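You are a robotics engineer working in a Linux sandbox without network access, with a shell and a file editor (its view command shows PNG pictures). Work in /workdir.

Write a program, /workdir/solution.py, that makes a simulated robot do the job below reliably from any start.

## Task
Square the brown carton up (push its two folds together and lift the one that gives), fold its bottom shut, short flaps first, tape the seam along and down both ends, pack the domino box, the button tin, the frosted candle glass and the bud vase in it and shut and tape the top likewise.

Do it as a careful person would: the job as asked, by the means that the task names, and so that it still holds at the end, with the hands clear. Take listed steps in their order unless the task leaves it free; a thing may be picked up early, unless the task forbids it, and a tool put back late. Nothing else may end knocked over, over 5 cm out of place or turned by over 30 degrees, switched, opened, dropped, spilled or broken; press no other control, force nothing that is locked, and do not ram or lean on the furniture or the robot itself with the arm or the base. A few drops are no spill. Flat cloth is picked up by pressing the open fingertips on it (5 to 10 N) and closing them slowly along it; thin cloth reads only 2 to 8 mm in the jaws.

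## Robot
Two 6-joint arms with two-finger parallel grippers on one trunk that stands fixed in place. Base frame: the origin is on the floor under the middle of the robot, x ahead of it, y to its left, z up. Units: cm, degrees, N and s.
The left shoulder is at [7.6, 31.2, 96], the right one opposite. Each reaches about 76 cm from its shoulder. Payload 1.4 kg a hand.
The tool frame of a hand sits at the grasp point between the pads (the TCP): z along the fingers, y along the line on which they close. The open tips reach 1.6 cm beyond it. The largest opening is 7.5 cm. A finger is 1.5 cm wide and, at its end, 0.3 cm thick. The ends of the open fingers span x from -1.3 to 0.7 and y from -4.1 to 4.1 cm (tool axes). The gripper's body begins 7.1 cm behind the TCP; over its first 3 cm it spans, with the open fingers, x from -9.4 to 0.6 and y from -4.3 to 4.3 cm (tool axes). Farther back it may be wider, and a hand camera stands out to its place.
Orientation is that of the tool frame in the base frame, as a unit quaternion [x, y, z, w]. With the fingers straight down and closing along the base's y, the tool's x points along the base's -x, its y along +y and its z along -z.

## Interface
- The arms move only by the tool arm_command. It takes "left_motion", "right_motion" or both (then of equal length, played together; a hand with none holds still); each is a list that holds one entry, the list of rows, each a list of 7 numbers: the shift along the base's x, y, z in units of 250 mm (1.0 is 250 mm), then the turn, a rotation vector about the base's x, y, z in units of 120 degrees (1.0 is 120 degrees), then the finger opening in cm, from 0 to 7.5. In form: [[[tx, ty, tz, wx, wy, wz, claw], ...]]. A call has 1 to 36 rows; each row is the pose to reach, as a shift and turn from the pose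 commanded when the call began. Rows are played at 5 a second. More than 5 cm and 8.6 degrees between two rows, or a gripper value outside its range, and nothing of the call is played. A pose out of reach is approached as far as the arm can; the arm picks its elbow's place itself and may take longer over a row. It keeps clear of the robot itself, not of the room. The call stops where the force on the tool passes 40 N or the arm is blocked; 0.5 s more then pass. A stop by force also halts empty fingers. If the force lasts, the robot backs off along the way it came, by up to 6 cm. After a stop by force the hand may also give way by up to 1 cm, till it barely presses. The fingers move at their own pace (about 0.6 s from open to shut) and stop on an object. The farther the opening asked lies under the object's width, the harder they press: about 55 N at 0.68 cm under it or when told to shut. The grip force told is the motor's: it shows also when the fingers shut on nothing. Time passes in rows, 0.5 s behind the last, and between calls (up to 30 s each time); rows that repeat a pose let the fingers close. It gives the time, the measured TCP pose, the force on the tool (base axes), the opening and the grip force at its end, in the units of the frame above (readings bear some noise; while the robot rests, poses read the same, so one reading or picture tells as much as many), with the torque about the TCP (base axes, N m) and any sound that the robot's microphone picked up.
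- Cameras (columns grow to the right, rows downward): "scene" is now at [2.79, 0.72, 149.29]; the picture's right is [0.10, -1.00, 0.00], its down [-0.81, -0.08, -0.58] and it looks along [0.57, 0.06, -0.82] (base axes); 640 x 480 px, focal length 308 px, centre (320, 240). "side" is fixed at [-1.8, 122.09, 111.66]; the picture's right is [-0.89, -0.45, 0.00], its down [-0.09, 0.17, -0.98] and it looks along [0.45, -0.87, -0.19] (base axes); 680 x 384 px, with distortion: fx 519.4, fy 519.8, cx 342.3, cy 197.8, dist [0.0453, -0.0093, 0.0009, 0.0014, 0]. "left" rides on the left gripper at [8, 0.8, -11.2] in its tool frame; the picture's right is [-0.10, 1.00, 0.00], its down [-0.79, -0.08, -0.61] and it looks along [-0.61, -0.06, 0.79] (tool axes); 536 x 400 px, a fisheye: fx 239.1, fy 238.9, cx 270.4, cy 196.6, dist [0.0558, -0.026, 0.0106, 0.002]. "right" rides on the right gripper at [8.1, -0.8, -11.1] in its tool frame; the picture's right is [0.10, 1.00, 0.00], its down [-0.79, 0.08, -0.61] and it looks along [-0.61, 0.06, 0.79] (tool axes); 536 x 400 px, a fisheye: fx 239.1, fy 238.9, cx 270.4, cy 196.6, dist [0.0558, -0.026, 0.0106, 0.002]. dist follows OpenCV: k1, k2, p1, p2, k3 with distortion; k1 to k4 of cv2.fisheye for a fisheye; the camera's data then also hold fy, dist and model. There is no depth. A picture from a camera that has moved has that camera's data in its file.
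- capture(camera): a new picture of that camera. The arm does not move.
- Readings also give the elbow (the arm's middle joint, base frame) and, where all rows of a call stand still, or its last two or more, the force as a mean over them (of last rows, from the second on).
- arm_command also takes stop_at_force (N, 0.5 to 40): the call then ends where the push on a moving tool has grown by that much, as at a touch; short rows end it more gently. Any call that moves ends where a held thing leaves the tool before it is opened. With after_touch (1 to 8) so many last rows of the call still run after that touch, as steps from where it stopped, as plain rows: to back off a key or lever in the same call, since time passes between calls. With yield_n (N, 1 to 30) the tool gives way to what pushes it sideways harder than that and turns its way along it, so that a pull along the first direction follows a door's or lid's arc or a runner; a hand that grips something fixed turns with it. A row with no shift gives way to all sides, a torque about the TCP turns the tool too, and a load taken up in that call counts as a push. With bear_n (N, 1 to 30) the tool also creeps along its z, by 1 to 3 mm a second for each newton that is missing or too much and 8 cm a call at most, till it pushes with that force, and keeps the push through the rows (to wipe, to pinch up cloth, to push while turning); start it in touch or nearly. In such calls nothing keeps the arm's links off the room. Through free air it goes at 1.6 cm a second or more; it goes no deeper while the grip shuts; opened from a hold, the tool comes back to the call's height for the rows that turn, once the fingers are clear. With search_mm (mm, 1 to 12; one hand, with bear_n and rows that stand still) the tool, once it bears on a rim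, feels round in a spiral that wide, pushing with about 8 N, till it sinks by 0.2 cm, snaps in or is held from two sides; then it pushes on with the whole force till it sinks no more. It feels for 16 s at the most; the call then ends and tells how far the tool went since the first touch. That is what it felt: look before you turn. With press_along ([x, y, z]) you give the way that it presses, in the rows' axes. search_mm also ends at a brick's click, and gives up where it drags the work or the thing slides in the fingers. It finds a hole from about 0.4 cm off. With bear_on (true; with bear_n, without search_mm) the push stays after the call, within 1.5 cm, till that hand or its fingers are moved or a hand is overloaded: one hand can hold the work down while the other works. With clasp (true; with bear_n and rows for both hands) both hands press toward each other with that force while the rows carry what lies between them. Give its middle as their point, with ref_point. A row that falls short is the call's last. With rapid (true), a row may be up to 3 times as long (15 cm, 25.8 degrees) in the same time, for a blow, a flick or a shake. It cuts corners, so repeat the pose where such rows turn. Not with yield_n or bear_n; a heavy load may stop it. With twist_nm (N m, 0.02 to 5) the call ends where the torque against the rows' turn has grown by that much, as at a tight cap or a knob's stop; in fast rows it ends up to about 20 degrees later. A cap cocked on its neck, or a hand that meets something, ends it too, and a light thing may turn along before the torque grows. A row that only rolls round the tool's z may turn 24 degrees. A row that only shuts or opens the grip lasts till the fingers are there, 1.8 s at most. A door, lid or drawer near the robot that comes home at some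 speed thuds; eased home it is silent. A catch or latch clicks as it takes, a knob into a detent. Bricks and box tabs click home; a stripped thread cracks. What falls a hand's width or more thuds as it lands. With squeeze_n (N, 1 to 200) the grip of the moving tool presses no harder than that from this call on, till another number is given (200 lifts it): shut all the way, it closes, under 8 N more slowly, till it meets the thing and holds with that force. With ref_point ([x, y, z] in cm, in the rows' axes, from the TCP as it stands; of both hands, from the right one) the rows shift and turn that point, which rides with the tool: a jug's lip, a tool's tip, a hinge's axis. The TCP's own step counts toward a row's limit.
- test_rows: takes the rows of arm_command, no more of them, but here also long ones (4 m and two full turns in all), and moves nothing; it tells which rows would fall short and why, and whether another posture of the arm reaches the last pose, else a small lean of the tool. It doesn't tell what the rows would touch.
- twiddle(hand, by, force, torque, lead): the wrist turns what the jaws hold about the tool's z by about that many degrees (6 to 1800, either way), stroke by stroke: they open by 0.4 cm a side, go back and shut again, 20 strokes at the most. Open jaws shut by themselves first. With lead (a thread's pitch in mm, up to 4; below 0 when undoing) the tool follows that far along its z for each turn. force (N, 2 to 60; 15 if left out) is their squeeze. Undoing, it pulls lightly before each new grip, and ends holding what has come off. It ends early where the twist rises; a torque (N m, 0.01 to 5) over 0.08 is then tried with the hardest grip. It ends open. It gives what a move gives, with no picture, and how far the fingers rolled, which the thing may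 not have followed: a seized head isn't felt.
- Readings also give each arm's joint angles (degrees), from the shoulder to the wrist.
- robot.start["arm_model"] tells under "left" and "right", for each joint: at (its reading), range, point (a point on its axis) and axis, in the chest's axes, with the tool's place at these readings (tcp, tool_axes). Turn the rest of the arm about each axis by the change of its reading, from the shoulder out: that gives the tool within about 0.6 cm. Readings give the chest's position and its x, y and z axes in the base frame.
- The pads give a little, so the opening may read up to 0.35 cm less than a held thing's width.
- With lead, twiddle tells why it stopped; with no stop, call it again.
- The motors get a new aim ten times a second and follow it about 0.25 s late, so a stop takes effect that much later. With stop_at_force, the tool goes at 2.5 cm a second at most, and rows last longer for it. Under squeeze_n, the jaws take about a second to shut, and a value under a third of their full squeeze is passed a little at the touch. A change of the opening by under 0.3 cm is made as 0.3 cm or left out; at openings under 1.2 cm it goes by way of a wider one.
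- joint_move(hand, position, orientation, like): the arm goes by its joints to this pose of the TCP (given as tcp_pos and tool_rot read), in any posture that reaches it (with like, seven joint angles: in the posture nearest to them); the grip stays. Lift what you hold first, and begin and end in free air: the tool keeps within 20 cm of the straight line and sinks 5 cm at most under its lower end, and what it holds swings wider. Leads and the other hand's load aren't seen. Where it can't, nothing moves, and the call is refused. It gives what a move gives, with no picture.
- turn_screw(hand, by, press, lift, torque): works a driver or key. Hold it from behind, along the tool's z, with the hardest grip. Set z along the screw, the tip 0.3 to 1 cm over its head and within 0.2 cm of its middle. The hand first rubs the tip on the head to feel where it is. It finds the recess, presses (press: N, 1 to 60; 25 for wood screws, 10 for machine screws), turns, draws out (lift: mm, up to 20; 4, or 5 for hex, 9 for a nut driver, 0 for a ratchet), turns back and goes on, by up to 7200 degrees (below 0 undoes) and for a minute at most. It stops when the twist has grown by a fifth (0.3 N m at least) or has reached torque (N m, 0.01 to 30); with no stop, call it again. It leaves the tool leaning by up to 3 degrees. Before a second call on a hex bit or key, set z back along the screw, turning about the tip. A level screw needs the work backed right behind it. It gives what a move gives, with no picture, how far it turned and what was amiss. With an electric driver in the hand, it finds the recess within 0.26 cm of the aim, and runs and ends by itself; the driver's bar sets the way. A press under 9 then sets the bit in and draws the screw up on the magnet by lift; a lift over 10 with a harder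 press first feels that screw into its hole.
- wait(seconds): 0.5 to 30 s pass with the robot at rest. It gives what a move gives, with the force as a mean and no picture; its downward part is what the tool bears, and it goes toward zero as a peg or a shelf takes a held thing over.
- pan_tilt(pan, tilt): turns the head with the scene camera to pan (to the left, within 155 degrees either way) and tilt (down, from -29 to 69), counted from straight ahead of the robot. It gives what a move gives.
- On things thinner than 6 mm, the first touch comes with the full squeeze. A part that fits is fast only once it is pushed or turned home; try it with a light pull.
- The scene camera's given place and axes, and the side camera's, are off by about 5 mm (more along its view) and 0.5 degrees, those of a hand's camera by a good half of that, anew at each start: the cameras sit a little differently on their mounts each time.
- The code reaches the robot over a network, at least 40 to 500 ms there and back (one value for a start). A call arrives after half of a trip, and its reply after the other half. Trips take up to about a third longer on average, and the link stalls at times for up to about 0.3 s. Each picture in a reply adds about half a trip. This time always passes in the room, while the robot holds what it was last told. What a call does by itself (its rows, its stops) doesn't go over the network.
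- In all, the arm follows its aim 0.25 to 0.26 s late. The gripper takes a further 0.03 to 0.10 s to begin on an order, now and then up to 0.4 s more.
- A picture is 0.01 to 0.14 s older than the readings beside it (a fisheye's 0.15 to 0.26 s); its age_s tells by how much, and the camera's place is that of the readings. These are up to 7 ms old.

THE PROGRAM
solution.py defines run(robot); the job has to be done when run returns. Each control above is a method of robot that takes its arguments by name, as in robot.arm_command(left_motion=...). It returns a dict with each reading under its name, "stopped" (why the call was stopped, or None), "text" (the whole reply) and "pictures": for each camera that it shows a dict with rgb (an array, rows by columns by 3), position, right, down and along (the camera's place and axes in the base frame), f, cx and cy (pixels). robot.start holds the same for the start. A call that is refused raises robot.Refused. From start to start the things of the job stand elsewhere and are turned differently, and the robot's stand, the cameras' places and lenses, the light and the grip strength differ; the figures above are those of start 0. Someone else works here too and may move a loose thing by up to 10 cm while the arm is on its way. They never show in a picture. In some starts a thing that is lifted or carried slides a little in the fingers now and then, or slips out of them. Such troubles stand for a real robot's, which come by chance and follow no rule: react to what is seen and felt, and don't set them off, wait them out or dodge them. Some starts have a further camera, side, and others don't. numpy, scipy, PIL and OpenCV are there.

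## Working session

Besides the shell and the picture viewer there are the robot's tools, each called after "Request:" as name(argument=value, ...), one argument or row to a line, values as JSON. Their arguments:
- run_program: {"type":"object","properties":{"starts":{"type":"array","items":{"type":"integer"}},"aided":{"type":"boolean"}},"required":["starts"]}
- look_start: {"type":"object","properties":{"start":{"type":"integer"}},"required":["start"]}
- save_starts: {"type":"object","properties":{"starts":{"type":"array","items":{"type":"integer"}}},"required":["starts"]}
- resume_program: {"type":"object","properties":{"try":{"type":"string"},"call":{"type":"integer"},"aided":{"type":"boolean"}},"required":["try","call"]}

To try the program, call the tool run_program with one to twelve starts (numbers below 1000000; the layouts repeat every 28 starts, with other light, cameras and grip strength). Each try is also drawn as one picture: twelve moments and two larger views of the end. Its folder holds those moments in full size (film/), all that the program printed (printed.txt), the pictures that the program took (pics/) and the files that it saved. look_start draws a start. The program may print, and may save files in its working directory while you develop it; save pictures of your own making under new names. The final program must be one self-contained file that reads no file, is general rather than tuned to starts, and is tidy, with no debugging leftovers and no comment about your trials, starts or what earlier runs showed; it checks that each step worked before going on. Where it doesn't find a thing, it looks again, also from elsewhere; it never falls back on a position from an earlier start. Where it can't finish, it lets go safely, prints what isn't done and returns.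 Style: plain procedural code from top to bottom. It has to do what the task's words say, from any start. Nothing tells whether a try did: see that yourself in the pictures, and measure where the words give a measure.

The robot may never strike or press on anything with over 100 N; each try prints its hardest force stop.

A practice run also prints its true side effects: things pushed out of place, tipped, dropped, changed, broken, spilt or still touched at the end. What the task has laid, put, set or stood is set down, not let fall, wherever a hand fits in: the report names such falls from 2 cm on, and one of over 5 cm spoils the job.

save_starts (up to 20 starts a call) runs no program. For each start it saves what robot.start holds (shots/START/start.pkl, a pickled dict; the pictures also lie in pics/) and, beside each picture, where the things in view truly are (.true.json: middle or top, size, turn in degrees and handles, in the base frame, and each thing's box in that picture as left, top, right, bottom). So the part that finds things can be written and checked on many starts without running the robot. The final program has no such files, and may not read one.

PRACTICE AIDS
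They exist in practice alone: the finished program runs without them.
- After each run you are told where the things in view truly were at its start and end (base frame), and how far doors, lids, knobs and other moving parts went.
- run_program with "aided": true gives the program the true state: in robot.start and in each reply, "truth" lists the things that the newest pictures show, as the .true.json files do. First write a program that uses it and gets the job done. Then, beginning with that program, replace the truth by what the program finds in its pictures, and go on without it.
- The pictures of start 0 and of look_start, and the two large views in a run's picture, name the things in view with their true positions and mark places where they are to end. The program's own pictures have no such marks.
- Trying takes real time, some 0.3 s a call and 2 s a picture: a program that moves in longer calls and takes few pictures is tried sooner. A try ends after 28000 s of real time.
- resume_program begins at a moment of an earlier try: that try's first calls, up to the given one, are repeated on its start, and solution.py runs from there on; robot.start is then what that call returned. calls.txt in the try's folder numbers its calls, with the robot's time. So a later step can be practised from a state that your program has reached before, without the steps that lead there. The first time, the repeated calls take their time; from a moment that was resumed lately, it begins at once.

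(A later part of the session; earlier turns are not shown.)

View /workdir/v/a.png

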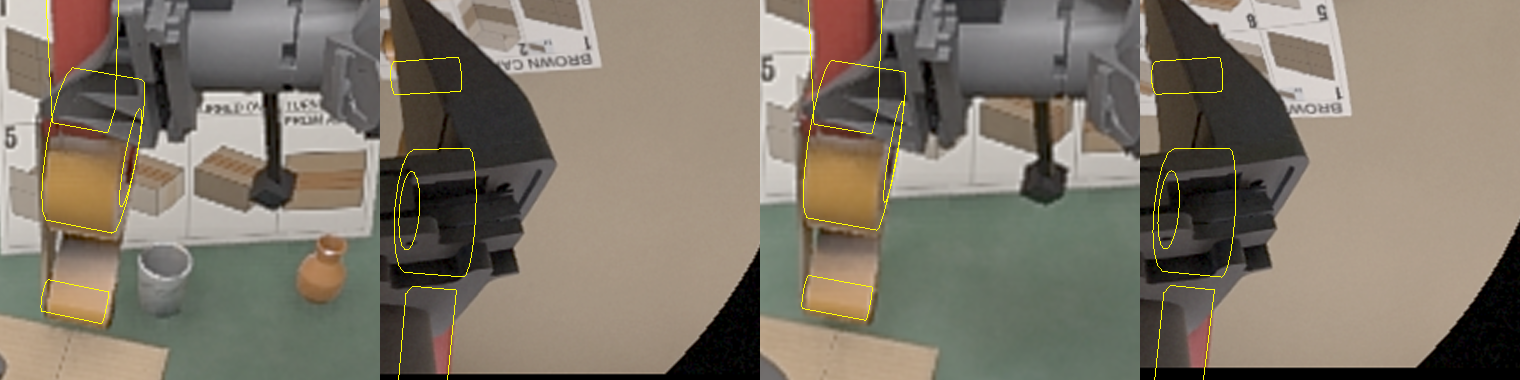

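```bash
cd /workdir && wc -l src/*.py dev/*.py
```

```text
   175 src/10_kin.py
   144 src/20_motion.py
    34 src/30_world.py
   330 src/32_vision.py
   182 src/40_carton.py
    47 src/42_turn.py
   123 src/45_tape.py
   286 src/50_things.py
   160 src/60_job.py
    40 dev/cam.py
    20 dev/e1.py
    28 dev/e10.py
     9 dev/e11.py
    22 dev/e12.py
    15 dev/e13.py
    31 dev/e14.py
     7 dev/e15.py
    41 dev/e2.py
    11 dev/e3.py
    30 dev/e4.py
    32 dev/e5.py
    24 dev/e6.py
    18 dev/e7.py
    21 dev/e8.py
     6 dev/e9.py
    79 dev/gun0.py
   157 dev/hooks.py
   102 dev/kin.py
    24 dev/main.py
    24 dev/map1.py
    33 dev/map2.py
    22 dev/map3.py
   221 dev/mot.py
    12 dev/q1.py
    22 dev/q2.py
    33 dev/sq.py
   112 dev/st1.py
    73 dev/st2.py
    52 dev/st3.py
    41 dev/st4.py
  2843 total
```

```bash
cd /workdir && cat src/10_kin.py src/20_motion.py
```

```text
"""Makes up a flat carton, tapes its bottom, packs four things in it, and shuts and tapes its top.

Lengths are in cm, angles in degrees, forces in N. A pose is (place, axes) or (place, axes, opening).
"""
import itertools

import cv2
import numpy as np
from scipy import ndimage, optimize
from scipy.spatial.transform import Rotation

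X, Y, Z = np.eye(3)
TABLE = 74.0
SIDE = {'left': 1.0, 'right': -1.0}
OTHER = {'left': 'right', 'right': 'left'}
DOWN = np.diag([-1.0, 1.0, -1.0])


class Trouble(Exception):
    """A step did not work."""


# ---------------------------------------------------------------- geometry

def vec(*numbers):
    return np.array(numbers, float)


def unit(v):
    return np.asarray(v, float) / np.linalg.norm(v)


def sin(angle):
    return np.sin(np.radians(angle))


def cos(angle):
    return np.cos(np.radians(angle))


def bearing(v):
    return np.degrees(np.arctan2(v[1], v[0]))


def wrap(angle, period=360):
    return (angle + period / 2) % period - period / 2


def turned(v):
    return cv2.Rodrigues(np.radians(v))[0]


def rot(axis, angle):
    return turned(unit(axis) * angle)


def rotvec(R):
    return Rotation.from_matrix(R).as_rotvec(degrees=True)


def frame(z, x):
    """Tool axes with the fingers along z and the camera side as near to x as may be."""
    z = unit(z)
    x = unit(x - z * np.dot(x, z))
    return np.column_stack([x, np.cross(z, x), z])


def leaning(toward, lean):
    """Tool axes with the fingers down, but pointing toward this side by lean; the camera is on the other side."""
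    return frame(toward * sin(lean) - Z * cos(lean), -toward)


# ---------------------------------------------------------------- the arms

LOW = vec(-148, -88, 2, -88, 2, -118)
HIGH = vec(173, 118, 175, 88, 178, 118)
STIFFNESS = vec(80, 80, 80, 10, 10, 10)


def joints_for(hand, p, R):
    """The six joint angles of a pose, and the degrees left to the nearest joint's end (below 0: out of reach)."""
    s = SIDE[hand]
    w = p - 16.63 * R[:, 2] - 4.4 * R[:, 0] - vec(6, 30 * s, 96)
    pan = bearing(w)
    A = rot(Z, -pan) @ R
    pitch = bearing((A[2, 2], A[0, 2])) % 360
    lean = np.degrees(np.arcsin(np.clip(A[1, 2], -1, 1)))
    out, up = np.hypot(w[0], w[1]) - 2 - 7.4 * sin(pitch), w[2] - 7.4 * cos(pitch)
    stretch = (out ** 2 + up ** 2 - 26.4 ** 2 - 25.224 ** 2) / (2 * 26.4 * 25.224)
    bend = np.degrees(np.arccos(np.clip(stretch, -1, 1)))
    shoulder = bearing((up, out)) - bearing((26.4 + 25.224 * cos(bend), 25.224 * sin(bend)))
    elbow = bend + 13.76
    roll = bearing(((rot(Y, pitch) @ rot(X, -lean)).T @ A)[:, 0])
    q = vec(-s * pan, shoulder, elbow, pitch - shoulder - elbow, 90 + s * lean, -s * roll)
    return q, min((q - LOW).min(), (HIGH - q).min(), bend - 10 if stretch < 1 else -10 - 100 * (stretch - 1))


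def chain(hand, q):
    """The tool's place and axes at these joint angles, with a point on each joint's axis and that axis."""
    s = SIDE[hand]
    p, R = vec(6, 30 * s, 96), np.eye(3)
    links = (((0, 0, 0), -s * Z, 0), ((2, 0, 0), Y, 0), ((0, 0, 26.4), Y, 90), ((24.5, 0, 6), Y, 90),
             ((0, 0, -7.4), s * X, 90), ((0, 0, 0), s * Z, 0))
    points, axes = [], []
    for (shift, axis, zero), angle in zip(links, q):
        p = p + R @ shift
        points.append(p)
        axes.append(R @ axis)
        R = R @ turned(axis * (angle - zero))
    return p + R @ vec(-4.4, 0, -16.63), R @ DOWN, np.array(points), np.array(axes)


def room(hand, p, R):
    return joints_for(hand, p, R)[1]


def reachable(hand, p, R, margin=3.0):
    """The tool's axes, turned as little as is needed for the arm to reach p."""
    for _ in range(30):
        if room(hand, p, R) >= margin:
            break
        R = max((rot(axis, d) @ R for axis in (X, Y, Z) for d in (-1.5, 1.5)), key=lambda Q: room(hand, p, Q))
    return R


def bending(hand, q, push, at):
    """How far the soft joints give when a point of the tool pushes with this force."""
    p, R, points, axes = chain(hand, q)
    return np.degrees(np.cross(axes, (p + R @ at - points) / 100) @ push / STIFFNESS)


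def loaded(hand, p, R, push, at=(0, 0, 1.3)):
    """The pose to ask for so that the arm rests at p, R while a point of the tool pushes with this force."""
    q = joints_for(hand, p, R)[0]
    return chain(hand, q + bending(hand, q, push, at))[:2]


def tips_at(hand, tip, R, opening, push=(0, 0, 0)):
    """The pose that puts the point between the fingertips at tip, pushing with this force."""
    R = reachable(hand, tip - 1.5 * R[:, 2], R, 5)
    return (*loaded(hand, tip - 1.5 * R[:, 2], R, push), opening)


def hand_balls(hand, p, R, opening):
    """Balls (x, y, z, radius) that fill the fingers, the hand, its camera and the wrist."""
    balls = []
    for z, back, half in ((1.3, -0.7, 0.2), (0.2, -1.8, 0.35), (-1.2, -3.0, 0.55), (-2.8, -4.4, 0.75),
                          (-4.4, -6.0, 0.95), (-6.0, -8.3, 1.15)):
        for x in np.linspace(0.6 - half, back, int(2 - back / 1.3)):
            balls += [(x, s * (opening / 2 + half), z, half) for s in (1, -1)]
    balls += [(x, y, -8.0, 0.95) for x in np.linspace(-8.6, -0.2, 6) for y in np.linspace(-3.5, 3.5, 5)]
    balls += [(-4.4, 0, z, 3.0) for z in (-11, -13, -15, -17.5)] + [(-8.2, 0, -9.6, 1.5)]
    balls += [(x, 0.6 * SIDE[hand], -11.8, 0.6) for x in (0, 1.5, 3, 4.5, 6)] + [(8.4, 0.8 * SIDE[hand], -11.8, 1.9)]
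    balls = np.array(balls)
    balls[:, :3] = p + balls[:, :3] @ R.T
    return balls


def arm_balls(hand, p, R):
    """Balls that fill the wrist motor and the two long links."""
    _, _, points, axes = chain(hand, joints_for(hand, p, R)[0])
    balls = [(*(points[4] + SIDE[hand] * d * axes[4]), 4.0) for d in (0.0, 4.0, 8.0)]
    for a, b in ((3, 2), (2, 1)):
        balls += [(*(points[a] + f * (points[b] - points[a])), 4.5) for f in np.linspace(0, 1, 7)]
    return np.array(balls)


def gap_to_block(balls, middle, axes, half):
    """The least distance from the balls to a block (below 0 inside it)."""
    d = np.abs((balls[:, :3] - middle) @ axes) - half
    return (np.linalg.norm(np.maximum(d, 0), axis=1) + np.minimum(d.max(1), 0) - balls[:, 3]).min()


def gap_to_trunk(balls):
    return (np.maximum(balls[:, 0] - 16.5, balls[:, 2] - 91.5) - balls[:, 3]).min()


# ---------------------------------------------------------------- moving

LINK = {}       # the robot and its last reply
AIM = {}        # for each hand: the pose that is wanted
SENT = {}       # the pose that was commanded for it
HEADING = {}    # the way that each joint last went, from -1 to 1
LAG = {}        # how far each joint stays behind its command by friction, going up and going down
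LOAD = {}       # the weight in the hand, and its place in the tool's axes
EMPTY = (0.0, np.zeros(3))


def begin(robot):
    LINK.update(robot=robot, reply=robot.start)
    for hand in SIDE:
        AIM[hand] = (*pose(hand), float(np.clip(opening(hand), 0, 7.5)))
        SENT[hand] = pose(hand)
        HEADING[hand], LOAD[hand] = np.zeros(6), EMPTY
        LAG[hand] = np.array([[0.2, 0.9, 0.8, 1.3, 0.8, 0.9]] * 2)


def call(name, **arguments):
    reply = getattr(LINK['robot'], name)(**arguments)
    if 'left_tcp_pos' in reply:
        LINK['reply'] = reply
    return reply


def pose(hand):
    reply = LINK['reply']
    return vec(*reply[hand + '_tcp_pos']), Rotation.from_quat(reply[hand + '_tool_rot']).as_matrix()


def tips(hand):
    p, R = pose(hand)
    return p + 1.5 * R[:, 2]


def opening(hand):
    return LINK['reply'][hand + '_gripper_width']


def between(a, b, f):
    return a[0] + f * (b[0] - a[0]), turned(f * rotvec(b[1] @ a[1].T)) @ a[1]


def rows_apart(a, b, shift, turn):
    return max(np.linalg.norm(b[0] - a[0]) / shift, np.linalg.norm(rotvec(b[1] @ a[1].T)) / turn)


def lead(hand, before, after):
    """The command that takes the hand to a pose: each joint is sent ahead by what friction and load keep it back."""
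    q = joints_for(hand, *after[:2])[0]
    way = HEADING[hand] = np.clip(HEADING[hand] + (q - joints_for(hand, *before[:2])[0]) / 0.3, -1, 1)
    q = q + way * np.where(way > 0, *LAG[hand]) + bending(hand, q, LOAD[hand][0] * Z, LOAD[hand][1])
    return (*chain(hand, np.clip(q, LOW + 0.5, HIGH - 0.5))[:2], after[2])


def move(left=None, right=None, speed=20.0, turn=38.0, **how):
    """Takes one or both hands through their poses, in step with each other. Returns the robot's words."""
    ways = {hand: way if isinstance(way, list) else [way] for hand, way in (('left', left), ('right', right)) if way}
    track = {hand: [] for hand in ways}
    for k in range(max(map(len, ways.values()))):
        start = dict(AIM)
        goal = {hand: way[min(k, len(way) - 1)] for hand, way in ways.items()}
        count = int(max(rows_apart(start[hand], goal[hand], speed / 5, turn / 5) for hand in ways) + 0.999) or 1
        for f in np.arange(1, count + 1) / count:
            step = {}
            for hand in ways:
                p, R = between(start[hand], goal[hand], f)
                before, AIM[hand] = AIM[hand], (p, reachable(hand, p, R), goal[hand][2])
                step[hand] = (track[hand][-1] if track[hand] else SENT[hand], lead(hand, before, AIM[hand]))
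            parts = int(max(rows_apart(*pair, 4.9, 8.5) for pair in step.values())) + 1
            for hand, (a, b) in step.items():
                track[hand] += [(*between(a, b, part / parts), b[2]) for part in range(1, parts + 1)]
    words = ''
    for first in range(0, len(next(iter(track.values()))), 36):
        rows = {hand + '_motion': [[[*((p - SENT[hand][0]) / 25).tolist(), *(rotvec(R @ SENT[hand][1].T) / 120).tolist(),
                                     float(g)] for p, R, g in track[hand][first:first + 36]]] for hand in ways}
        reply = call('arm_command', **rows, **how)
        words += reply['text']
        short = [hand for hand in ways if reply['stopped'] or hand + ' hand out of reach' in reply['text']]
        for hand in ways:
            SENT[hand] = pose(hand) if hand in short else track[hand][first:first + 36][-1][:2]
        if short:
            for hand in ways:
                AIM[hand], HEADING[hand] = (*SENT[hand], AIM[hand][2]), np.zeros(6)
            raise Trouble('an arm was stopped on its way')
    return words


def settle(*hands):
    """Learns from where the free hands came to rest how much their joints lag, and makes up for it."""
    for _ in range(2):
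        off = [hand for hand in hands if np.linalg.norm(AIM[hand][0] - pose(hand)[0]) > 0.25]
        for hand in hands:
            missing = joints_for(hand, *AIM[hand][:2])[0] - joints_for(hand, *pose(hand))[0]
            for row, way in enumerate((1, -1)):
                went = (HEADING[hand] * way > 0.9) & (LOAD[hand][0] == 0)
                LAG[hand][row, went] = np.clip(LAG[hand][row] + way * missing, 0, 4)[went]
            back = (np.abs(missing) > 0.3) & (HEADING[hand] * np.sign(missing) <= 0.9)
            HEADING[hand][back] = np.sign(missing)[back]
        if not off:
            break
        move(**{hand: AIM[hand] for hand in off})


def swing(hand, goal):
    """Poses that take the hand to the goal by turning all joints evenly, without sagging on the way."""
    start = AIM[hand]
    q0, q1 = (joints_for(hand, *end[:2])[0] for end in (start, goal))
    count = int(np.abs(q1 - q0).max() / 12) + 1
    way = []
    for f in np.arange(1, count + 1) / count:
        p, R = chain(hand, q0 + f * (q1 - q0))[:2]
        way.append((vec(*p[:2], max(p[2], start[0][2] + f * (goal[0][2] - start[0][2]))), R, goal[2]))
    return way


def grip(hand, width, force=30):
    """Opens or shuts the fingers where they are, and tells how wide they stand."""
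    move(**{hand: [(*AIM[hand][:2], width)] * 2}, squeeze_n=force)
    return opening(hand)


def rest(*hands):
    """Takes the hands out to the sides, where they hide little."""
    move(**{hand: swing(hand, (vec(30, 42 * SIDE[hand], 106), leaning(X, 20), 7.5)) for hand in hands}, speed=24)


def shifted(hand, by, width=None):
    p, R, g = AIM[hand]
    return p + by, R, g if width is None else width


def felt(hand, at=(0, 0, 1.3)):
    """The force with which a point of the tool pushes, from how far the joints stand off their aim."""
    p, R = pose(hand)
    q = joints_for(hand, p, R)[0]
    _, _, points, axes = chain(hand, q)
    torque = STIFFNESS * np.radians(joints_for(hand, *AIM[hand][:2])[0] - q)
    trust = vec(1, 1, 1, 4, 6, 6)
    return np.linalg.lstsq(np.cross(axes, (p + R @ at - points) / 100) * trust[:, None], torque * trust, rcond=None)[0]
```

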